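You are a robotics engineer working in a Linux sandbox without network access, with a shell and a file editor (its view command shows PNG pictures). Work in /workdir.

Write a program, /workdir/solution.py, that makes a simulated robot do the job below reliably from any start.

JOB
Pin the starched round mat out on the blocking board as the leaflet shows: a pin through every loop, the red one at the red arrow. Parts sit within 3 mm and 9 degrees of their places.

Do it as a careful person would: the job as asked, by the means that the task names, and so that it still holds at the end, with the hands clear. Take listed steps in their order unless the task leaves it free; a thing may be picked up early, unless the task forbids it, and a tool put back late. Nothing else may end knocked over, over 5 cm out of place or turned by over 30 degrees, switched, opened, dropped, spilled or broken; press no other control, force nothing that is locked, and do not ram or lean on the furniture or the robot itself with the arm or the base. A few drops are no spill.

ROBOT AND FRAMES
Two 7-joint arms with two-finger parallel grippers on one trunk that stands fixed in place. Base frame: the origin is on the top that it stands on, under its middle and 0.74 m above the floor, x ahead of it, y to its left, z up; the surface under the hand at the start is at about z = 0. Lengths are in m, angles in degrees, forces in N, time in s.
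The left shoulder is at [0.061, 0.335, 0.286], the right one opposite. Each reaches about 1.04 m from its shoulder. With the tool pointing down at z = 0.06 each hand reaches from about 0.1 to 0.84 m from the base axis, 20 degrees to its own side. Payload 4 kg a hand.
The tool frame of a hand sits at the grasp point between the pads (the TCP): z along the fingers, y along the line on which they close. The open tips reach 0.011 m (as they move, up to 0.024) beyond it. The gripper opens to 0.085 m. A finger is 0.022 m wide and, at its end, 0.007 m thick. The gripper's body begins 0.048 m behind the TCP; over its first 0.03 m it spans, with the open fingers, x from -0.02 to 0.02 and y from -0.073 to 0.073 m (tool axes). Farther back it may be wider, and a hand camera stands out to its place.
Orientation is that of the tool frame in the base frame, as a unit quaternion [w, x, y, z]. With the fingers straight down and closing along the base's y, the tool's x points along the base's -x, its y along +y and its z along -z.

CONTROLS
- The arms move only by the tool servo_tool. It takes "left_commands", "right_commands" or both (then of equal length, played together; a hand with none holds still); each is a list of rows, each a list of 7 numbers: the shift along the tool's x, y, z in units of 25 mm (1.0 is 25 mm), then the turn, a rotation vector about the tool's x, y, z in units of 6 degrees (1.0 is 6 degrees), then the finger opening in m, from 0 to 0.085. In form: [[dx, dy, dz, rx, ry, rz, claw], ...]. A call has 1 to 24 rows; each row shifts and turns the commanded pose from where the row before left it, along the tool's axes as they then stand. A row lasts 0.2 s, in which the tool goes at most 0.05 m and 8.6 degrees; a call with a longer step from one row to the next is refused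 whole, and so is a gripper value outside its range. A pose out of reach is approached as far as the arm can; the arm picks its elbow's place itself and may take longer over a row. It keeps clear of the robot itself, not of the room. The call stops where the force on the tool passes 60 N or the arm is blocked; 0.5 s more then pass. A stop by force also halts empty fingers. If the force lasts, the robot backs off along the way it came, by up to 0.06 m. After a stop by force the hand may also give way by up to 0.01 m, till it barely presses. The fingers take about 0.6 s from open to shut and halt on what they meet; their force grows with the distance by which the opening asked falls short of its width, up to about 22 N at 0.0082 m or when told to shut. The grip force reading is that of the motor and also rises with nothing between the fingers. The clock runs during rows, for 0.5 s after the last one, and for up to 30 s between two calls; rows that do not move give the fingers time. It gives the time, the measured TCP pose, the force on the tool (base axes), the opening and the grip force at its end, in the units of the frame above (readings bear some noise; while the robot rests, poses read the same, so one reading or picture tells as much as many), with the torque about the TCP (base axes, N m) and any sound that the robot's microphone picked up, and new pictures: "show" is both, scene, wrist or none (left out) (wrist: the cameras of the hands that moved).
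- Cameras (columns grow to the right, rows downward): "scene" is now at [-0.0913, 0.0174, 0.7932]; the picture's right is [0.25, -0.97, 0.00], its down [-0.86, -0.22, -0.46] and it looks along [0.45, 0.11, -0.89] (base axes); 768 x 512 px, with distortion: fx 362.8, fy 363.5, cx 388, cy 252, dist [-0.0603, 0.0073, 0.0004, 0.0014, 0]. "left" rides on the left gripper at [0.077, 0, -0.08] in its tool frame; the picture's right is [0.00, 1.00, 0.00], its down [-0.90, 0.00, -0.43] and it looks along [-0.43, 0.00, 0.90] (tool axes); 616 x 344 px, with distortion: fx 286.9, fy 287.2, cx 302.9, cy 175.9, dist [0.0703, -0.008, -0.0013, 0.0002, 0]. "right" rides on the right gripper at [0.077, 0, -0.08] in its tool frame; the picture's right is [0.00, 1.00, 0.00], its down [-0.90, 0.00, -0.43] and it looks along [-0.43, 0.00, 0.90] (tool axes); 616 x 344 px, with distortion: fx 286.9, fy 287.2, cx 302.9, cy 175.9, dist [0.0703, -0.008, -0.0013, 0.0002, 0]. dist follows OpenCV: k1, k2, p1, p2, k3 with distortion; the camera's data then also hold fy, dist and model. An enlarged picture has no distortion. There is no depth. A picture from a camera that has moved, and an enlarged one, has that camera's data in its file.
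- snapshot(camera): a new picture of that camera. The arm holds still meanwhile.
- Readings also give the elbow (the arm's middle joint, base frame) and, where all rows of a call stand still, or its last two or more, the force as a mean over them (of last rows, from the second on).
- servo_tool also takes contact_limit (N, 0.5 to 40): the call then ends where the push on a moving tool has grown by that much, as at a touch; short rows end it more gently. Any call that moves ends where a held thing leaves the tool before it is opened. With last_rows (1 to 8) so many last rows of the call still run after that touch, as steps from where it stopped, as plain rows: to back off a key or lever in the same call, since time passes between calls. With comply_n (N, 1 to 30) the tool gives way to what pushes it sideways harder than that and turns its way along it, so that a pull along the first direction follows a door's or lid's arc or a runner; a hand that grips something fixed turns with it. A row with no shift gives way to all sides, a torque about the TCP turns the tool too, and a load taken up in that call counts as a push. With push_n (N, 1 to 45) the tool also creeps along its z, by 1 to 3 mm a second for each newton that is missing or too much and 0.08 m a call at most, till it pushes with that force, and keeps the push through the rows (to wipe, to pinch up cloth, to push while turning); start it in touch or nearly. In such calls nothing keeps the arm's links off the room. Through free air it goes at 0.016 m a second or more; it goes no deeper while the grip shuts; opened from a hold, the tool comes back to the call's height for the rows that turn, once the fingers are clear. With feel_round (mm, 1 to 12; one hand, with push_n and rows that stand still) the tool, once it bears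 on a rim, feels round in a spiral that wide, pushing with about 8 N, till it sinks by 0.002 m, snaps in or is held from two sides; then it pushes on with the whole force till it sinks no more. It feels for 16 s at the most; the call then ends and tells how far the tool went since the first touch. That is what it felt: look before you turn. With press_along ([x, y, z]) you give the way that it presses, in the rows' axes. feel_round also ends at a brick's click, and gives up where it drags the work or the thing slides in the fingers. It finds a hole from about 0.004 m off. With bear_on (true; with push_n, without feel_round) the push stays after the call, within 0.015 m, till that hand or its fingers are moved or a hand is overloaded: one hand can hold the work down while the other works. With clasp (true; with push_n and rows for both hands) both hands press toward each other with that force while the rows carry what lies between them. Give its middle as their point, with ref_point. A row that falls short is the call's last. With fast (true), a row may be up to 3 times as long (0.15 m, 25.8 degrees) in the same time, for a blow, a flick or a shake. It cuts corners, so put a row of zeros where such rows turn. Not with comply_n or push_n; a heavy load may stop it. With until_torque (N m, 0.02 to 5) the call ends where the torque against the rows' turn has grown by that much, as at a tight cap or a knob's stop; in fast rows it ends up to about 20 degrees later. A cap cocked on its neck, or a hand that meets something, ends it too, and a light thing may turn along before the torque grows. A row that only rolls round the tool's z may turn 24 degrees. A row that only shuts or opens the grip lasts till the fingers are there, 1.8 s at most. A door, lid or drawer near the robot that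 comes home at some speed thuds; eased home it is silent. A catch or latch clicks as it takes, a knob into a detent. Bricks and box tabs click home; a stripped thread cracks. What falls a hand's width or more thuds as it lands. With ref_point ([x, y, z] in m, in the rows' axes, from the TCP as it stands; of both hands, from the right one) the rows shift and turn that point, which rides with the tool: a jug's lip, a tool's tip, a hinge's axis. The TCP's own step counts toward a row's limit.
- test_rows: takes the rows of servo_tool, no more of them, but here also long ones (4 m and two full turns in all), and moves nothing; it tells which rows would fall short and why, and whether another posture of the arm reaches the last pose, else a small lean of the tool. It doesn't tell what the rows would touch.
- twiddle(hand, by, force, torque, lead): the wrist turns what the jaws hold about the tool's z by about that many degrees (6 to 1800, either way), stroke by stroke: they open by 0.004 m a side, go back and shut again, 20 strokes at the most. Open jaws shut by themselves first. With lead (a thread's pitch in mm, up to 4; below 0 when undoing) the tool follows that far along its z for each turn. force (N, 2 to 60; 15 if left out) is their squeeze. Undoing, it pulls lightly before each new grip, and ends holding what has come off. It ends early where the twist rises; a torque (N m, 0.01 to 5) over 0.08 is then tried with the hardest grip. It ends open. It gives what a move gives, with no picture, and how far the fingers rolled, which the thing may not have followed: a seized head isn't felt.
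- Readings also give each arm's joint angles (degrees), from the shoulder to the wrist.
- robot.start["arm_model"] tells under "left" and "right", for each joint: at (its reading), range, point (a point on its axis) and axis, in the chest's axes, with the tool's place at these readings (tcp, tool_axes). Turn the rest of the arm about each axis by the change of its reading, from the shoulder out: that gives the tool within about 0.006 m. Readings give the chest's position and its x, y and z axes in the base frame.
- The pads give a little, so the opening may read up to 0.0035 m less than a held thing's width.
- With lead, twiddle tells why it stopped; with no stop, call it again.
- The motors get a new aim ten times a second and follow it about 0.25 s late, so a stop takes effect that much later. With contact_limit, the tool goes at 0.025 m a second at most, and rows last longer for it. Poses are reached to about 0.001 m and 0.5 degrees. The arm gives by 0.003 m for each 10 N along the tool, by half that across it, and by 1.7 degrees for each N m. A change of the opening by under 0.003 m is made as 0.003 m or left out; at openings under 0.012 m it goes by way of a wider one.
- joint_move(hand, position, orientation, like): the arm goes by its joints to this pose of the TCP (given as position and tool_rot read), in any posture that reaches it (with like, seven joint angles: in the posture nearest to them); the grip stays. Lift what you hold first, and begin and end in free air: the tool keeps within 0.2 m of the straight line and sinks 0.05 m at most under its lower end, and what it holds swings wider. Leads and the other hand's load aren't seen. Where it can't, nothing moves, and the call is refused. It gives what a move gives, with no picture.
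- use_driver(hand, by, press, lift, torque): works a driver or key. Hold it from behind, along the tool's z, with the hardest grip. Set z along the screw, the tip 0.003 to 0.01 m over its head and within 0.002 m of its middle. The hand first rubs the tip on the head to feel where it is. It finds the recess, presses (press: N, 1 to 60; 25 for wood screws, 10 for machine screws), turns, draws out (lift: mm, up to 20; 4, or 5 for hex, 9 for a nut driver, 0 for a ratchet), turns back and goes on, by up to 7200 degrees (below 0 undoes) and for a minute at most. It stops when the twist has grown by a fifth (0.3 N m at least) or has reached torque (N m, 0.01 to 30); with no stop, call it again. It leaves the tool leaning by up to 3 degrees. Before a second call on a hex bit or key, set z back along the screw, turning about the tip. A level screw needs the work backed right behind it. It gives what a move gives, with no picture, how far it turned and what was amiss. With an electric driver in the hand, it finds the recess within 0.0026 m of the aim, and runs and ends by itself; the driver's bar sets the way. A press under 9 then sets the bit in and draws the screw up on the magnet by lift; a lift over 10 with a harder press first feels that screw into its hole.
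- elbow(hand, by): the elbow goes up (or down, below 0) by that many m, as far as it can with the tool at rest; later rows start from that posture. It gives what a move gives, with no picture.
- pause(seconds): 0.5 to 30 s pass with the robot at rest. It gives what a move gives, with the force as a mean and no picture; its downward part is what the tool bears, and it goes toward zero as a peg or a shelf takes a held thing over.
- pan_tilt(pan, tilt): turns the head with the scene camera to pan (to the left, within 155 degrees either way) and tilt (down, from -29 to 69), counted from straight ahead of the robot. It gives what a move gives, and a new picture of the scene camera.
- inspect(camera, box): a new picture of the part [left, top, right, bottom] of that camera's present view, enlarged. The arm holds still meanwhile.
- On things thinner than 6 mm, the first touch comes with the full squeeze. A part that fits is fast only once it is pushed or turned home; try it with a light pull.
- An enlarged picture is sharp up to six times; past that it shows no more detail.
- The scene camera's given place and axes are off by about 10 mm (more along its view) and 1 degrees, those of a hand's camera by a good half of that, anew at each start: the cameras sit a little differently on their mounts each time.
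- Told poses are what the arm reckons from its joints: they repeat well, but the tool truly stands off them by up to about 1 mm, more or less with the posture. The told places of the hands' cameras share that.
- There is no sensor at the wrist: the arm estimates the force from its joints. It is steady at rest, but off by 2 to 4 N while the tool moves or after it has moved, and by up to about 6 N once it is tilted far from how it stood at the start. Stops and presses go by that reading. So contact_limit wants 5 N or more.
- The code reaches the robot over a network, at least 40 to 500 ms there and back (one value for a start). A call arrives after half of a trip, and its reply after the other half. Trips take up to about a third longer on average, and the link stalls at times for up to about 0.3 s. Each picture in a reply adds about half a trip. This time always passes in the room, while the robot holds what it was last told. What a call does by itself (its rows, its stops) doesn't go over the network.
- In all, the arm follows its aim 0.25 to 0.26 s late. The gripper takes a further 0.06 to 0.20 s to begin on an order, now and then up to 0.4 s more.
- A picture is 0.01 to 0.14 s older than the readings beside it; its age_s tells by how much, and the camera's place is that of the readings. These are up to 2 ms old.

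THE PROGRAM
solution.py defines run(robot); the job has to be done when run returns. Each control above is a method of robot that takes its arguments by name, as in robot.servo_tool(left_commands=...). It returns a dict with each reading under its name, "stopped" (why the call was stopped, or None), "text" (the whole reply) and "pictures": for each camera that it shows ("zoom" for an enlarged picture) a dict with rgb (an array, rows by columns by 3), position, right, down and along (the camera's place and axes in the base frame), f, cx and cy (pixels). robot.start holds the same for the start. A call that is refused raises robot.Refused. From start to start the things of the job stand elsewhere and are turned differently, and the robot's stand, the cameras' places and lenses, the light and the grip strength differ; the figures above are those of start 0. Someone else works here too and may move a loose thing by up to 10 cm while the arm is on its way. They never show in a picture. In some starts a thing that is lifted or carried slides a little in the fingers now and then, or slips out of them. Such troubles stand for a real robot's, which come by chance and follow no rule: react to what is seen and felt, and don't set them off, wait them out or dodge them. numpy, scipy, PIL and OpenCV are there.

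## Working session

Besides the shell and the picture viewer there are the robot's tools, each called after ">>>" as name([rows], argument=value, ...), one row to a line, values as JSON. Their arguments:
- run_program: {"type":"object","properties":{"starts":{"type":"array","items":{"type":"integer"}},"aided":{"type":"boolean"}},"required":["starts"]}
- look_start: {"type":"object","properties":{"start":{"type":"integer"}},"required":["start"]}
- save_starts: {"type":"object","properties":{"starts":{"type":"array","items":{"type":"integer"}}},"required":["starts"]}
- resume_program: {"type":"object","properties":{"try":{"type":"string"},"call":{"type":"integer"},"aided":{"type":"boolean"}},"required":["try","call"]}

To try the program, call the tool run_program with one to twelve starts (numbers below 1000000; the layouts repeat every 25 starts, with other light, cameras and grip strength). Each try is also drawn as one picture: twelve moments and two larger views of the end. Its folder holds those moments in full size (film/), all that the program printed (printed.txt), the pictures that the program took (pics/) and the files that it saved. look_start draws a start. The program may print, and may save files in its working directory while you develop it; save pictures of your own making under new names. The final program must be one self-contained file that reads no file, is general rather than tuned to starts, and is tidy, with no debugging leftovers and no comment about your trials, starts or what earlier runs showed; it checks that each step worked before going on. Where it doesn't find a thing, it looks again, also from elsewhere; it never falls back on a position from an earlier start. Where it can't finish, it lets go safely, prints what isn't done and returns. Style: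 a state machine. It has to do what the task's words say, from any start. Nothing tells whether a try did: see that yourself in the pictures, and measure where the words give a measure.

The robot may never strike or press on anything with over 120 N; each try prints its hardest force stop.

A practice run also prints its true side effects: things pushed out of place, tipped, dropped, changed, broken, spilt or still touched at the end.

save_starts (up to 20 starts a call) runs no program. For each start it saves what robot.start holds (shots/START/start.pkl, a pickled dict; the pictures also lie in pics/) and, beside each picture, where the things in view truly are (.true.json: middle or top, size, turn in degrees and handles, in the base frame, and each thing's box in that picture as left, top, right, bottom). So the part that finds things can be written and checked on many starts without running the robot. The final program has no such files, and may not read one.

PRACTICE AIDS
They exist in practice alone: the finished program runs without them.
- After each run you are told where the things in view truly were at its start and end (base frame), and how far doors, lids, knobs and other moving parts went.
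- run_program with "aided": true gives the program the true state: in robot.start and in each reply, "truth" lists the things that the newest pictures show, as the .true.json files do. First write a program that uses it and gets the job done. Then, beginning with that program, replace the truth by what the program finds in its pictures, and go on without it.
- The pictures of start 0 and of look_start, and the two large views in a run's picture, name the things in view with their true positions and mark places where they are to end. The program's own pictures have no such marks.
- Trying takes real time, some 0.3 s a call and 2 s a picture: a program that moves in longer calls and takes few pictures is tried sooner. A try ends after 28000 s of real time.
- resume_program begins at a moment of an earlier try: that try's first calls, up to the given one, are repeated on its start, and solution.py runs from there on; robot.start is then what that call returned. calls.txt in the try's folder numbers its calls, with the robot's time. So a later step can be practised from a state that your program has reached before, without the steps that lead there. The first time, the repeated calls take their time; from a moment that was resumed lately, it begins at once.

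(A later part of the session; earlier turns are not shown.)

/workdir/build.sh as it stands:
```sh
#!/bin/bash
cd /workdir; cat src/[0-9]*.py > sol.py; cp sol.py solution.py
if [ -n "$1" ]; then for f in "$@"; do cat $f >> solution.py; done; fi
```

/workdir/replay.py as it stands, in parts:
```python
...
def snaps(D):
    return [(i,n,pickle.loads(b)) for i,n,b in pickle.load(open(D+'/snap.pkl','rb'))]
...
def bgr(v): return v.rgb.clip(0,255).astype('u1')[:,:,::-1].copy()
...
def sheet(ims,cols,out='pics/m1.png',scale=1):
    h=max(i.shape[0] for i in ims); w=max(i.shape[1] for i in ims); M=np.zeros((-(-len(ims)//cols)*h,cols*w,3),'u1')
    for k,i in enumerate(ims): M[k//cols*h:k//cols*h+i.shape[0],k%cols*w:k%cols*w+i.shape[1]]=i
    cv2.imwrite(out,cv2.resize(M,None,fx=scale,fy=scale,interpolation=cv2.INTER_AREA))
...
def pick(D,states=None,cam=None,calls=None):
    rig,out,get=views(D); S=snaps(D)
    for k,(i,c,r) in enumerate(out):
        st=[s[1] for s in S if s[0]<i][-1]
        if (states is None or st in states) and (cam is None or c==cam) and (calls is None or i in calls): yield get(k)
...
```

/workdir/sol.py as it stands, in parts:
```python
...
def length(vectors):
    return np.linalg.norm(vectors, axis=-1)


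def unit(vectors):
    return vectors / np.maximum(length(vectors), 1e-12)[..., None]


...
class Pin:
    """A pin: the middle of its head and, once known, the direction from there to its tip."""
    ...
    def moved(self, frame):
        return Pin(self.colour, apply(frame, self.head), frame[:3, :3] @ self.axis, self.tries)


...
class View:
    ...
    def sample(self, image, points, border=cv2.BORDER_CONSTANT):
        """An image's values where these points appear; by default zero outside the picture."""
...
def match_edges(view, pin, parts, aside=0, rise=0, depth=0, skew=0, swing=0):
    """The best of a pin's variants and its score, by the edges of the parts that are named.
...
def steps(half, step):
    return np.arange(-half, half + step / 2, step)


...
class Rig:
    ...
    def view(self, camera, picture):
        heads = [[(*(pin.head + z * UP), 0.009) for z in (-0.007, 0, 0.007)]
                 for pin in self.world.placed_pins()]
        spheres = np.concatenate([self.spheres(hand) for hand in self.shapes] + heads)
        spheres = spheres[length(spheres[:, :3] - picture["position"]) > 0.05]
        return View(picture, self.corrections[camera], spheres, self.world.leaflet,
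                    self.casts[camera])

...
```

```bash
cd /workdir && export OMP_NUM_THREADS=1 OPENBLAS_NUM_THREADS=1 && cat > shafts2.py <<'EOF'
from replay import *
from sol import *
def bar(view,pin):
    side = unit(np.cross(pin.axis, view.eye - pin.head))
    along = np.linspace(13, 19, 8)[:, None, None, None] * pin.axis
    across = (steps(1, 0.1)[:, None] + [-2.5, 2.5, -1.5, 1.5])[..., None] * side
    shades = view.sample(view.logs, pin.head + (along + across) / 1000, cv2.BORDER_REPLICATE)
    return length(np.median(shades[:, :, :2] - shades[:, :, 2:], 0)).min(1).max()
R=[];IM={}
for D in sorted(glob.glob('runs/01[125678]_start*')):
    S=snaps(D); last=None
    for v in pick(D,states=['set_pin'],cam='left'):
        s=[s for s in S if s[0]<v.call][-1][0]; first=s!=last; last=s
        if first: continue
        h=Pin(**v.snap['held']).moved(v.tool)
        g,a=match_edges(v,h,['shaft'],aside=steps(2,.05))
        R.append((bar(v,Pin(h.colour,h.head,-h.axis)),a,D[5:],v.call)); im=bgr(v); IM[D[5:],v.call]=cv2.resize(im,(300,int(300*im.shape[0]/im.shape[1])))
R.sort(reverse=True); print(len(R)); [print(np.round(r[:2],2),r[2:]) for r in R[:20]]; print(np.percentile([r[0] for r in R],[50,95]))
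sheet([IM[r[2:]] for r in R[:16]],4)
R.sort(key=lambda r:r[1]);[print(np.round(r[:2],2),r[2:]) for r in R[:14]]
EOF
time python shafts2.py
```

```text
335
[3.61 0.04] ('016_start108', 721)
[3.56 0.08] ('018_start108', 613)
[3.3  0.58] ('018_start108', 227)
[3.02 0.63] ('018_start100', 239)
[2.81 0.68] ('018_start100', 200)
[2.25 1.7 ] ('011_start7', 495)
[0.9  2.05] ('012_start13', 230)
[0.83 0.41] ('018_start100', 166)
[0.81 1.58] ('012_start24', 367)
[0.8 2.4] ('012_start9', 306)
[0.75 1.73] ('012_start4', 143)
[0.71 1.38] ('011_start20', 554)
[0.62 1.93] ('015_start109', 296)
[0.61 1.98] ('015_start106', 336)
[0.61 1.49] ('015_start104', 335)
[0.6  1.52] ('012_start9', 516)
[0.56 2.01] ('012_start12', 382)
[0.5  0.05] ('018_start108', 194)
[0.44 0.06] ('017_start108', 222)
[0.4  1.72] ('012_start14', 158)
[0.03569614 0.51998821]
[3.61 0.04] ('016_start108', 721)
[0.5  0.05] ('018_start108', 194)
[0.44 0.06] ('017_start108', 222)
[0.14 0.07] ('017_start101', 351)
[3.56 0.08] ('018_start108', 613)
[0.83 0.41] ('018_start100', 166)
[3.3  0.58] ('018_start108', 227)
[0.04 0.61] ('017_start100', 142)
[3.02 0.63] ('018_start100', 239)
[2.81 0.68] ('018_start100', 200)
[0.03 0.94] ('011_start7', 187)
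[0.02 0.96] ('011_start7', 162)
[0.17 0.99] ('018_start101', 470)
[0.02 0.99] ('012_start23', 91)
real	0m20.824s
user	0m20.459s
sys	0m0.458s
```

```bash
cd /workdir && ./build.sh && cmp sol.py solution.py && python lint.py | grep -v trial; cp -r src src_bak_018; cat src/10_geometry.py | head -60; cat src/70_arm.py
```

```text
never read: ['_', '__init__']
undefined: set()
look 1782 print(f"{state.__name__}: {setback}")
look 2329 print("Not done: " + "; ".join(undone) if undone else "Done: the mat is pinned out.")
"""Pins a starched round mat out on a blocking board, in the order that the leaflet shows.

One arm does the work while the other stays parked. The cameras are first calibrated on the
board's holes. The mat is carried by one of its loops. A lying pin is gripped with the hand
leaning one way and set with the hand leaning the other way, which stands it upright; a pin
that cannot be gripped like that is first laid down on a free part of the table.
"""
import contextlib
import functools
import itertools
from dataclasses import dataclass

import cv2
import numpy as np
from scipy.optimize import least_squares
from scipy.spatial.transform import Rotation

# Sizes of the things, in m.
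BOARD_SIDE, BOARD_TOP = 0.26, 0.02
OUTER_RING, INNER_RING, HOLE_RADIUS, LOOPS = 0.104, 0.068, 0.0024, 10
MAT_RADIUS, MAT_THICK = 0.0974, 0.004
LOOP_RADIUS, YARN_RADIUS = 0.0064, 0.0019
BLOCK_SIZE, BLOCK_TOP = (0.205, 0.08), 0.02
STAND_RADIUS, STAND_TOP = 0.08, 0.046
LEAFLET_WIDTH, LEAFLET_DEPTH, LEAFLET_TOP = 0.42, 0.15, 0.265
HEAD_RADIUS, HEAD_HALF, SHAFT_RADIUS, PIN_TIP = 0.007, 0.0105, 0.002, 0.0275
FINGER_HALF, FINGER_TIP, WIDE_FINGER_TIP = 0.011, 0.024, 0.0224
MAT_TOP = BOARD_TOP + MAT_THICK
HEAD_IN_BLOCK, HEAD_IN_BOARD = 0.0325, 0.0345

# The leaflet's steps 3 to 6: holes counted round the ring from the red arrow, with their pins.
PIN_ORDER = [(0, "red")] + [(hole, "blue") for hole in (5, 2, 7, 3, 8, 1, 6, 4, 9)]

UP = np.array([0.0, 0.0, 1.0])
LEAFLET_FACE = np.array([-LEAFLET_TOP, 0, LEAFLET_DEPTH]) / np.hypot(LEAFLET_TOP, LEAFLET_DEPTH)


class Setback(Exception):
    """A step did not work; the state machine looks again and retries."""


class Refusal(Setback):
    """The robot would not carry out a call."""


# ---------------------------------------------------------------- geometry

def turn(axis, degrees):
    return Rotation.from_euler(axis, degrees, degrees=True).as_matrix()


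def pose(rotation, position):
    matrix = np.eye(4)
    matrix[:3, :3], matrix[:3, 3] = rotation, position
    return matrix


def nudge(six):
    """The pose of a shift (first three numbers) and a rotation vector (last three)."""
    return pose(Rotation.from_rotvec(six[3:6]).as_matrix(), six[:3])
# ---------------------------------------------------------------- driving the robot

ROW_TIME, CARRYING_SPEED = 0.2, 0.055


class Rig:
    """The robot with its newest readings, its two arms and its calibrated cameras."""

    def __init__(self, robot, world):
        self.robot, self.world, self.readings = robot, world, dict(robot.start)
        chest = pose(np.array(self.readings["chest axes"]).T, self.readings["chest position"])
        self.shapes = {hand: Kinematics(robot.start["arm_model"][hand], chest)
                       for hand in ("left", "right")}
        self.lenses = dict(robot.start["pictures"])
        self.corrections = {camera: np.eye(4) for camera in self.lenses}
        self.casts = {camera: np.zeros(3) for camera in self.lenses}
        self.mounts = {hand: inverse(self.tool(hand)) @ camera_pose(self.lenses[hand])
                       for hand in self.shapes}
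        self.finders = {camera: View(picture, np.eye(4)) for camera, picture in self.lenses.items()}

    def call(self, control, **arguments):
        try:
            reply = getattr(self.robot, control)(**arguments)
        except self.robot.Refused as refusal:
            raise Refusal(f"{control} was refused: {refusal}") from refusal
        self.readings.update(reply)
        return reply

    def tool(self, hand):
        w, x, y, z = self.readings[f"{hand}_tool_rot"]
        return pose(Rotation.from_quat([x, y, z, w]).as_matrix(), self.readings[f"{hand}_position"])

    def joints(self, hand):
        return np.array(self.readings[f"{hand}_joint angles"], float)

    def gap(self, hand):
        return self.readings[f"{hand}_finger_gap"]

    def spheres(self, hand):
        return self.shapes[hand].spheres(self.joints(hand), self.gap(hand))

    def view(self, camera, picture):
        heads = [[(*(pin.head + z * UP), 0.009) for z in (-0.007, 0, 0.007)]
                 for pin in self.world.placed_pins()]
        spheres = np.concatenate([self.spheres(hand) for hand in self.shapes] + heads)
        spheres = spheres[length(spheres[:, :3] - picture["position"]) > 0.05]
        return View(picture, self.corrections[camera], spheres, self.world.leaflet,
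                    self.casts[camera])

    def balance(self, camera, view):
        """Learns a camera's colour cast from the board's wood, and takes it out of this view."""
        top = apply(self.world.board, grid(np.zeros(3), 0.11, 0.005))
        wood = view.sample(view.logs, top)[view.sample(view.mask("wood"), top) > 0.99]
        if len(wood) > 100:
            cast = np.median(wood - wood[:, [1]], 0) - WOOD_TINT
            self.casts[camera] += cast
            view.remove_cast(cast)

    def snapshot(self, camera):
        return self.view(camera, self.call("snapshot", camera=camera)["pictures"][camera])

    def turn_head(self, pan, tilt):
        picture = self.call("pan_tilt", pan=pan, tilt=tilt)["pictures"]["scene"]
        self.finders["scene"] = View(picture, np.eye(4))
        return self.view("scene", picture)

    def close_up(self, camera, points, margin):
        """An enlarged picture that holds these points with a margin (m) round them."""
        finder, points = self.finders[camera], np.atleast_2d(points)
        told = finder.told if camera == "scene" else self.tool(camera) @ self.mounts[camera]
        finder.frame = told @ self.corrections[camera]
        pixels = finder.project(points)
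        extent = np.ptp(pixels, axis=0) + 2 * margin / abs(finder.pixel_size(points.mean(0)))
        size = finder.size * np.clip((extent / finder.size).max(), 1 / 6, 0.95)
        corner = np.clip((pixels.max(0) + pixels.min(0) - size) / 2, 0, finder.size - size)
        box = [int(value) for value in np.r_[corner, corner + size]]
        return self.view(camera, self.call("inspect", camera=camera, box=box)["pictures"]["zoom"])


class Arm:
    """Moves one arm: by its joints through free air, and in straight lines near the work."""

    def __init__(self, rig, hand, world):
        self.rig, self.hand, self.world, self.shape = rig, hand, world, rig.shapes[hand]
        self.aim = self.tool
        self.opening = min(self.gap, 0.085)
        self.load = None
        self.random = np.random.default_rng(0)

    @property
    def tool(self):
        return self.rig.tool(self.hand)

    @property
    def joints(self):
        return self.rig.joints(self.hand)

    @property
    def gap(self):
        return self.rig.gap(self.hand)

    def limb_clearance(self, joints):
        """Free room round the upper arm and forearm, and between the hand and the arm's foot."""
        limbs = self.shape.limb_points(joints)
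        room = np.minimum(self.world.room_distance(limbs), limbs[..., 2] - 0.05).min(-1) - 0.07
        hand, tools = hand_spheres(0.03), self.shape.tool(joints)
        centres = hand[:, :3] @ np.swapaxes(tools[..., :3, :3], -1, -2) + tools[..., None, :3, 3]
        foot = segment_distance(centres, at_height(self.shape.points[0], 0), self.shape.shoulder)
        return np.minimum(room, (foot - hand[:, 3]).min(-1) - 0.055)

    def clearance(self, joints):
        tools, reach = self.shape.tool(joints), FINGER_TIP + PIN_TIP * (self.load is not None)
        tips = tools[..., 2, 3] + reach * tools[..., 2, 2]
        return np.min([self.world.clearance(tools, self.gap, load=self.load), tips - FINGER_HALF,
                       self.limb_clearance(joints) + 0.01], 0)

    def postures(self, targets, origin=None):
        """Postures for the first pose that lead on through the others, as (cost, joints)."""
        first = self.shape.postures(targets[0])
        if not len(first):
            return []
        origin = self.joints if origin is None else origin
        joints, good, margin, room = first, True, np.inf, np.inf
        for target in targets:
            previous = joints
            joints, reached = self.shape.refine(joints, target, 4)
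            margin = np.minimum(margin, self.shape.margin(joints))
            room = np.minimum(room, self.limb_clearance(joints))
            good = good & reached & (abs(joints - previous).max(-1) < 50)
        wrist_flips = (first[:, 5] * origin[5] < 0) & (self.load is not None)
        costs = (abs(first - origin) @ [2, 2, 2, 2, 1, 1, 0.7] / 600 + (first[:, 2] / 90) ** 2
                 + np.exp(-margin / 8) * 2 + np.exp(-np.maximum(room, 0) / 0.02)
                 + 0.6 * np.exp(-(joints[:, 5] / 15) ** 2) + 0.6 * wrist_flips)
        good = good & (margin > 3) & (room > 0)
        return sorted(zip(costs[good], first[good]), key=lambda entry: entry[0])

    def passable(self, a, b, ends):
        """Whether the straight way between two postures keeps clear of everything.

        Near the ends of the whole way, given as (place, room), it may be as tight as there.
        """
        count = int(abs(b - a).max() / 2) + 5
        joints = a + np.linspace(0, 1, count)[:, None] * (b - a)
        tools = self.shape.tool(joints)
        wanted = np.min([room - 0.002 + 0.1 * length(tools[:, :3, 3] - place)
                         for place, room in ends], 0)
        return ((self.clearance(joints) > np.minimum(wanted, 0.02)).all()
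                and (tools[:, 2, 2] < 0.1).all() and self.shape.margin(b) > 3)

    def route(self, goal):
        """Postures to pass on the way to a goal posture, at most 45 degrees apart, or None."""
        start = self.joints
        nodes = [start, goal]
        ends = [(self.shape.tool(end)[:3, 3], self.clearance(end)) for end in nodes]
        for batch in range(5):
            if batch == 1:
                nodes += [self.raised(end, lift) for end in nodes for lift in (0.03, 0.07, 0.13)]
            elif batch > 1:
                shares = self.random.uniform(0.1, 0.9, (40, 1))
                spread = self.random.normal(0, 9 * batch, (40, 7)) * [1, 0.7, 0.7, 0.7, 1, 1, 1]
                trials = start + shares * (goal - start) + spread
                nodes += list(trials[self.clearance(trials) > 0.03][:10])
            corners = self.shortest_way(nodes, ends)
            if corners:
                way = [start]
                for corner in corners:
                    count = int(abs(corner - way[-1]).max() / 45) + 1
                    way += list(np.linspace(way[-1], corner, count + 1)[1:])
                return (way if self.load is None else self.lowered(way, ends))[1:]
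        return None

    def raised(self, joints, lift):
        return self.shape.refine([joints], shifted(self.shape.tool(joints), lift * UP))[0][0]

    def shortest_way(self, nodes, ends):
        """The shortest passable chain from the first node to the second, or None."""
        places = self.shape.tool(np.array(nodes))[:, :3, 3]

        def span(i, j):
            return abs(nodes[i] - nodes[j]).max() + 200 * length(places[i] - places[j]) + 5

        pending, reached = [(0, 0, [0])], set()
        while pending:
            pending.sort(reverse=True)
            _, cost, chain = pending.pop()
            last = chain[-1]
            if last in reached or last and not self.passable(nodes[chain[-2]], nodes[last], ends):
                continue
            if last == 1:
                return [nodes[i] for i in chain[1:]]
            reached.add(last)
            pending += [(cost + span(last, i) + (i != 1) * span(i, 1), cost + span(last, i),
                         chain + [i]) for i in range(len(nodes)) if i not in reached]
        return None

    def lowered(self, way, ends):
        """The same way as low as there is room for, so that a load has little way to fall."""
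        lowest = min(place[2] for place, _ in ends)
        for i in range(1, len(way) - 1):
            for lift in np.arange(lowest - self.shape.tool(way[i])[2, 3], 0, 0.015):
                trial = self.raised(way[i], lift)
                if (abs(trial - way[i]).max() < 30 and self.passable(way[i - 1], trial, ends)
                        and self.passable(trial, way[i + 1], ends)):
                    way[i] = trial
                    break
        return way

    def travel(self, target, then=()):
        """Goes through free air to a pose, in a posture from which the poses in then follow.

        Returns False if there is no way that is free and that the robot accepts.
        """
        step = self.joint_step if self.load is None else self.carrying_step
        for _, goal in self.postures([target, *then])[:5]:
            way = self.route(goal)
            if way:
                with contextlib.suppress(Refusal):
                    for joints in way[:-1]:
                        step(self.shape.tool(joints), joints)
                    step(target, goal)
                    return True
        return False

    def carrying_step(self, target, joints):
        """Takes the same way as joint_step, but gently."""
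        start = self.joints
        way = np.linspace(start, joints, 11)
        if abs(way[:, 5]).min() > 15:
            tools = self.shape.tool(way) @ pose(np.eye(3), self.load[0, :3])
            distance, angle = 10 * np.max(list(map(pose_gap, tools, tools[1:])), 0)
            count = int(max(distance / (ROW_TIME * CARRYING_SPEED), angle / 6)) + 1
            self.follow([*self.shape.tool(np.linspace(start, joints, count + 1))[1:-1], target])
            if abs(self.joints - joints).max() < 12:
                return
        self.joint_step(target, joints)

    def joint_step(self, target, joints):
        x, y, z, w = Rotation.from_matrix(target[:3, :3]).as_quat().tolist()
        reply = self.rig.call("joint_move", hand=self.hand, position=target[:3, 3].tolist(),
                              orientation=[w, x, y, z], like=joints.tolist())
        self.settle(target, reply)
        if reply["stopped"]:
            raise Setback(reply["stopped"])

    def settle(self, target, reply):
        """Keeps track of the commanded pose, which is what further rows start from."""
        distance, angle = pose_gap(target, self.tool)
        self.aim = self.tool if reply["stopped"] or distance > 0.004 or angle > 2 else target

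    def glide(self, target, speed=0.1, touch=None):
        """Goes straight to a pose. With touch (N), a touch ends it, and it returns False."""
        distance, angle = pose_gap(self.aim, target)
        count = int(max(distance / (ROW_TIME * speed), angle / (50 * speed), angle / 8)) + 1
        return self.follow([blend(self.aim, target, (step + 1) / count) for step in range(count)],
                           touch)

    def follow(self, poses, touch=None):
        """Passes through poses, one for each row of the servo."""
        options = {"contact_limit": touch} if touch else {}
        for first in range(0, len(poses), 24):
            stretch, rows = poses[first:first + 24], []
            for before, after in zip([self.aim, *stretch], stretch):
                step = inverse(before) @ after
                swing = Rotation.from_matrix(step[:3, :3]).as_rotvec(degrees=True)
                rows.append(np.r_[step[:3, 3] / 0.025, swing / 6, self.opening].tolist())
            reply = self.rig.call("servo_tool", **{f"{self.hand}_commands": rows}, **options)
            self.settle(stretch[-1], reply)
            if reply["stopped"] and touch:
                return False
            if reply["stopped"] or pose_gap(stretch[-1], self.tool)[0] > 0.004:
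                raise Setback(reply["stopped"] or "the hand fell short of its aim")
        return True

    def grip(self, opening):
        """Opens or shuts the fingers, and returns the gap that is left between them."""
        self.opening = float(opening)
        rows = [[0, 0, 0, 0, 0, 0, self.opening]] * 3
        self.rig.call("servo_tool", **{f"{self.hand}_commands": rows})
        return self.gap
```

```bash
cd /workdir && cat src/75_plans.py; grep -n "open(\|pickle\|truth\|import " solution.py
```

```text
# ---------------------------------------------------------------- choosing grips and places

SIDE_OPENING, LOOP_OPENING = 0.026, 0.032
SETTING_LEANS = (50, 55, 45)
REGRIP_COST = 6
APPROACH, LIFT = 0.04, 0.04


@dataclass
class Grip:
    """A way to take a pin: the tool's pose, the opening before and the gap once it is held."""
    tool: np.ndarray
    opening: float
    width: float
    cost: float


def backed(tool, distance):
    """A tool pose drawn back along its fingers."""
    return shifted(tool, -distance * tool[:3, 2])


def held_angle(held):
    """The angle of a held pin from the fingers' direction toward the camera's side."""
    return np.degrees(np.arctan2(held.axis[0], held.axis[2]))


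def held_endwise(held):
    return abs(held.axis[1]) > 0.93


def ready_to_set(held):
    """Whether a held pin can be stood upright and reaches far enough past the fingers."""
    return abs(held.axis[1]) < 0.1 and 8 < held_angle(held) < 50 and free_shaft(held) > 0.012


def free_shaft(held):
    """How far the tip of a held pin reaches past the fingers."""
    return ((held.tip - finger_points(2 * HEAD_RADIUS)) @ held.axis).min()


@functools.cache
def pad_chord(lean):
    """The middle and the half length of the line along which the pads meet a lying pin's axis."""
    pads = grid(np.zeros(3), FINGER_HALF, 0.0002)[..., [0, 2, 1]] + (FINGER_TIP - FINGER_HALF) * UP
    heights = pads @ hand_rotation(0, lean)[2]
    chord = pads[abs(heights - heights.min() - (HEAD_RADIUS - 0.0012)) < 0.00011]
    return chord.mean(0), length(chord - chord.mean(0)).max()


def setting_grip(pin, lean):
    """The grip on a lying pin after which the hand can stand it upright."""
    tool = pose_through(hand_rotation(bearing(pin.axis), lean), pad_chord(lean)[0],
                        pin.head - 0.0025 * pin.axis)
    return Grip(tool, SIDE_OPENING, 2 * HEAD_RADIUS, 0.1 * SETTING_LEANS.index(lean))


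def grips_across(pin, lean, flip):
    """Tool poses that take a lying pin's head by its sides, as (pose, width, cost)."""
    point, half = pad_chord(lean)
    for offset, roll in itertools.product(np.arange(-3, 4) * 0.0047, (0, 12, -12)):
        if HEAD_HALF + half - abs(offset) > 0.006 and not (roll and lean > 20):
            rotation = (Rotation.from_rotvec(roll * pin.axis, degrees=True).as_matrix()
                        @ hand_rotation(bearing(pin.axis) + flip, lean))
            middle = pin.head + offset * pin.axis + 0.00025 * abs(roll) * UP
            yield (pose_through(rotation, point, middle), 2 * HEAD_RADIUS,
                   (offset / 0.011) ** 2 + abs(roll) / 6)


def grips_along(pin, lean, flip):
    """Tool poses that take a lying pin by its ends."""
    point, _ = pad_chord(lean)
    azimuth = bearing(pin.axis) + 90 + flip
    middle = (pin.head - HEAD_HALF * pin.axis + pin.tip) / 2
    for offset, skew in itertools.product((0, 0.0035, -0.0035, 0.007, -0.007), (0, 12, -12)):
        tool = pose_through(hand_rotation(azimuth + skew, lean), point - 0.001 * UP,
                            middle + offset * heading(azimuth + skew))
        x, _, z = apply(inverse(tool), pin.tip)
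        if min(FINGER_HALF - abs(x), WIDE_FINGER_TIP - z) > 0.003:
            yield (tool, PIN_TIP + HEAD_HALF,
                   1.2 + 60 * abs(offset) + abs(skew) / 12 + 0.02 * abs(lean))


def grips_by_rims(pin, lean, flip):
    """Tool poses that take a lying pin's head by its two faces, beside the shaft."""
    point, half = pad_chord(lean)
    offsets = [half + 0.0035, -half - 0.0035] if lean == 0 else []
    if lean >= 30:
        offsets = [-half - 0.003 / np.sin(np.radians(lean))]
    for offset, skew in itertools.product(offsets, (0, 15, -15)):
        azimuth = bearing(pin.axis) + 90 + flip + skew
        ahead = heading(azimuth)
        aim = pin.head + (offset + HEAD_HALF * pin.axis @ ahead) * ahead
        yield (pose_through(hand_rotation(azimuth, lean), point, aim),
               2 * HEAD_HALF + 0.0002 * abs(skew), 3.2 + abs(skew) / 2.5)


def grips_askew(pin, lean, flip):
    """Tool poses that close at a slant on a lying pin, which turns or wedges between the pads."""
    point, half = pad_chord(lean)
    for skew, share in itertools.product((-60, -45, -30, -15, 15, 30, 45, 60), (0, 0.6, -0.6)):
        rotation = hand_rotation(bearing(pin.axis) + flip + skew, lean)
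        closing, slant = rotation[:, 1], rotation[:, 1] @ pin.axis
        head = HEAD_HALF * abs(slant) + HEAD_RADIUS * np.sqrt(1 - slant ** 2)
        low, *_, high = sorted([-head, head, PIN_TIP * slant])
        middle = pin.head + (low + high) / 2 * closing + share * half * np.cross(closing, UP)
        yield pose_through(rotation, point, middle), high - low, 6.5 + abs(skew) / 30 + abs(share)


def pin_grips(pin):
    """Every way to take a pin, whether or not there is room for it."""
    leans, yaw, width = (0, 15, -15, 30, -30, 42, 55), bearing(pin.axis), 2 * HEAD_RADIUS
    grips = []
    if pin.axis[2] < -0.95:
        holds = [(pose_through(hand_rotation(azimuth, lean), 0.02 * UP, pin.head), width,
                  0.02 * abs(lean + 32))
                 for azimuth in range(0, 360, 15) for lean in (-32, -22, -14)]
    elif abs(pin.axis[2]) > 0.3:
        holds = [(pose_through(hand_rotation(azimuth, lean), pad_chord(lean)[0], pin.head), width,
                  -0.05 * lean * (pin.axis[2] > 0.7))
                 for azimuth in (range(0, 360, 30) if pin.axis[2] > 0.95 else (yaw, yaw + 180))
                 for lean in leans]
    else:
        grips = [setting_grip(pin, lean) for lean in SETTING_LEANS]
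        holds = [(tool, width, cost + 0.012 * abs(lean))
                 for kind in (grips_across, grips_along, grips_by_rims, grips_askew)
                 for lean, flip in itertools.product(leans, (0, 180))
                 for tool, width, cost in kind(pin, lean, flip)]
    return grips + [Grip(tool, width + spare, width, cost + 0.7 * (spare < 0.01))
                    for tool, width, cost in holds for spare in (0.012, 0.006)]


def grip_path(tool):
    """The poses of a grip: before it, at it, and lifted."""
    return [backed(tool, APPROACH), backed(tool, APPROACH / 2), backed(tool, APPROACH / 5), tool,
            shifted(tool, LIFT / 3 * UP), shifted(tool, LIFT * UP)]


def crowding(room):
    """What it costs to work with so little free room."""
    room = np.maximum(room, 0)
    return 2.5 * np.exp(-room / 0.004) + 9 * np.exp(-room / 0.001)


def path_cost(arm, path, opening, ignore=(), origin=None):
    """The cost of a short run of tool poses and the posture for it; None if it is blocked."""
    rooms = arm.world.clearance(np.array(path), opening, ignore)
    postures = arm.postures(path, origin) if rooms.min() > 0 and rooms[0] > 0.003 else []
    return (postures[0][0] + crowding(rooms.min()), postures[0][1]) if postures else None


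def ranked(options):
    return [option for _, option in sorted(options, key=lambda entry: entry[0])]


def usable_grips(arm, pin, hole):
    """The grips on a pin for which there is room, the best first; retries vary the order."""
    settable, candidates, options = {}, [], []
    for grip in pin_grips(pin):
        room = arm.world.clearance(grip.tool, grip.opening, [pin])
        if room <= 0:
            continue
        held = pin.moved(inverse(grip.tool))
        angle = round(held_angle(held)) if ready_to_set(held) else None
        if angle is not None and angle not in settable:
            settable[angle] = bool(setting_azimuths(arm, held, hole, 30))
        variety = (pin.tries - 1) * arm.random.uniform()
        cost = grip.cost + REGRIP_COST * (not settable.get(angle)) + variety
        candidates.append((cost + crowding(room), (cost, room, grip)))
    for cost, room, grip in ranked(candidates):
        if len(options) >= 5 and cost + crowding(room) > min(total for total, _ in options):
            break
        found = path_cost(arm, grip_path(grip.tool), grip.opening, [pin])
        if found:
            options.append((cost + found[0], grip))
    return ranked(options)


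def laying_pose(held, pin):
    """The tool pose that lays a held pin on the table where the given pin lies."""
    level = np.clip(np.copysign(90, held_angle(held)) - held_angle(held), -35, 57)
    lean = 0 if held_endwise(held) else level
    azimuth = bearing(pin.axis) - bearing(hand_rotation(0, lean) @ held.axis)
    tool = pose_through(hand_rotation(azimuth, lean), held.head, pin.head)
    laid = held.moved(tool)
    lowest = min(apply(tool, finger_points(0.014))[:, 2].min(), laid.tip[2],
                 laid.head[2] - HEAD_RADIUS - HEAD_HALF * abs(laid.axis[2]))
    return shifted(tool, (0.0005 - lowest) * UP)


def laying_places(arm, held, hole):
    """Tool poses that lay a held pin where it can be taken for setting, the best first."""
    world, spots = arm.world, arm.world.bare_table + HEAD_RADIUS * UP
    room = np.minimum(world.things_distance(spots), world.room_distance(spots) - 0.02)
    costs = (8 * length(spots - arm.tool[:3, 3]) + 5 * length(spots - hole)
             - 30 * np.minimum(room, 0.055)
             - 20 * np.minimum(length((spots - arm.shape.shoulder)[:, :2]), 0.27))
    options = []
    for index in np.argsort(costs + 100 * (room < 0.028))[:np.sum(room >= 0.028)]:
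        if options and costs[index] + 1.2 > min(cost for cost, _ in options) and len(options) > 5:
            break
        pins = [Pin(held.colour, spots[index], axis) for axis in heading(np.arange(0, 360, 20.0))]
        takings = np.array([grip_path(setting_grip(pin, min(SETTING_LEANS)).tool) for pin in pins])
        free = ((world.clearance(takings[:, [0, 3]], SIDE_OPENING + 0.01).min(1) > 0.004)
                & (world.things_distance(np.array([pin.tip for pin in pins])) > 0.01))
        for pin, taking in itertools.compress(zip(pins, takings), free):
            tool = laying_pose(held, pin)
            first = path_cost(arm, [shifted(tool, LIFT * UP), tool], arm.gap + 0.018)
            second = first and path_cost(arm, taking, SIDE_OPENING, origin=first[1])
            if second:
                options.append((costs[index] + first[0] + second[0], tool))
    return ranked(options)


def setting_pose(held, azimuth, target):
    """The tool pose that holds a pin upright with its tip at the target."""
    return pose_through(hand_rotation(azimuth, -held_angle(held)), held.tip, target)


def setting_depth(held):
    """How deep the tip can go before the fingers or the head would touch the mat."""
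    return min(free_shaft(held), PIN_TIP - HEAD_HALF) - MAT_THICK - 0.0012


def setting_path(held, azimuth, hole):
    """The poses of setting a pin: in sight of the hole, over it, in it, and drawn back."""
    sight, over, deep = [setting_pose(held, azimuth, hole + height * UP - back * heading(azimuth))
                         for height, back in ((0.038, 0.04), (0.03, 0), (-setting_depth(held), 0))]
    return [sight, over, deep, backed(deep, APPROACH)]


def setting_azimuths(arm, held, hole, step=10):
    """The sides from which the hand can set a held pin in a hole, the best first."""
    options = []
    for azimuth in range(0, 360, step):
        found = path_cost(arm, setting_path(held, azimuth, hole), SIDE_OPENING + 0.006,
                          ("mat", "board"))
        if found:
            options.append((found[0], azimuth))
    return ranked(options)


def pressing_path(tool):
    return [backed(tool, APPROACH), backed(tool, APPROACH / 4)]


def pressing_poses(arm, seated):
    """Tool poses that bring the shut fingertips onto a seated pin's head, the best first."""
    tools = [pose_through(hand_rotation(azimuth, 0), FINGER_TIP * UP, seated.head + HEAD_HALF * UP)
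             for azimuth in range(0, 360, 20)]
    costs = [path_cost(arm, pressing_path(tool), 0) for tool in tools]
    return ranked([(found[0], tool) for found, tool in zip(costs, tools) if found])


def mat_rim(mat):
    """Spheres round the mat's rim."""
    points = apply(mat, OUTER_RING * heading(np.arange(0, 360, 12.0)))
    return np.c_[points, np.full(len(points), 0.009)]


def mat_carries(arm):
    """Ways to carry the mat by a loop, the best first, as (tool in the mat's frame, turn)."""
    world, options = arm.world, []
    mat = world.mat
    for index, flip in itertools.product(range(LOOPS), (0, 180)):
        outward = heading(index * 360 / LOOPS)
        loop = apply(mat, OUTER_RING * outward)
        floor = max(world.support(point, mat=False) for point in loop + ring(0.025))
        below = np.clip(loop[2] - floor - 0.0004, 0.001, 0.0045)
        grip = pose_through(hand_rotation(bearing(outward) + flip, 0), FINGER_TIP * UP,
                            (MAT_RADIUS + 0.002 + FINGER_HALF) * outward - below * UP)
        for yaw in range(0, 360, 360 // LOOPS):
            goal = mat_goal(world.board, yaw)
            if pose_gap(mat, goal)[1] > (18 if world.placed else 60):
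                continue
            height = carry_height(world)
            ends = [level_pose(end[:3, 3], bearing(end[:3, 0]), height) for end in (mat, goal)]
            way = [blend(*ends, share) for share in np.linspace(0, 1, 5)]
            rim = np.array([mat_rim(frame)[:, :3] for frame in way])
            room = np.minimum(world.room_distance(rim),
                              length((rim - arm.shape.shoulder)[..., :2]) - 0.055).min(1)
            path = [backed(mat @ grip, APPROACH)] + [frame @ grip for frame in [mat, *way, goal]]
            found = (room.min() > min(0.02, room[0], room[-1]) - 0.002
                     and path_cost(arm, path, LOOP_OPENING, ("mat", "board")))
            if found:
                options.append((found[0] + pose_gap(mat, goal)[1] / 100 - 300 * below, (grip, yaw)))
    return ranked(options)


def mat_goal(board, yaw):
    return board @ pose(turn("z", yaw), MAT_THICK / 2 * UP)


def carry_height(world):
    """The mat is only nudged if it already lies flat on the board, else lifted over everything."""
    loops = apply(inverse(world.board) @ world.mat, ring(OUTER_RING))
    flat = abs(loops[:, 2] - MAT_THICK / 2).max() < 0.001
    nudged = world.placed or flat and length(loops.mean(0)) < 0.03
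    return BOARD_TOP + MAT_THICK / 2 if nudged else STAND_TOP + 0.025


8:import contextlib
9:import functools
10:import itertools
11:from dataclasses import dataclass
13:import cv2
14:import numpy as np
15:from scipy.optimize import least_squares
16:from scipy.spatial.transform import Rotation
```

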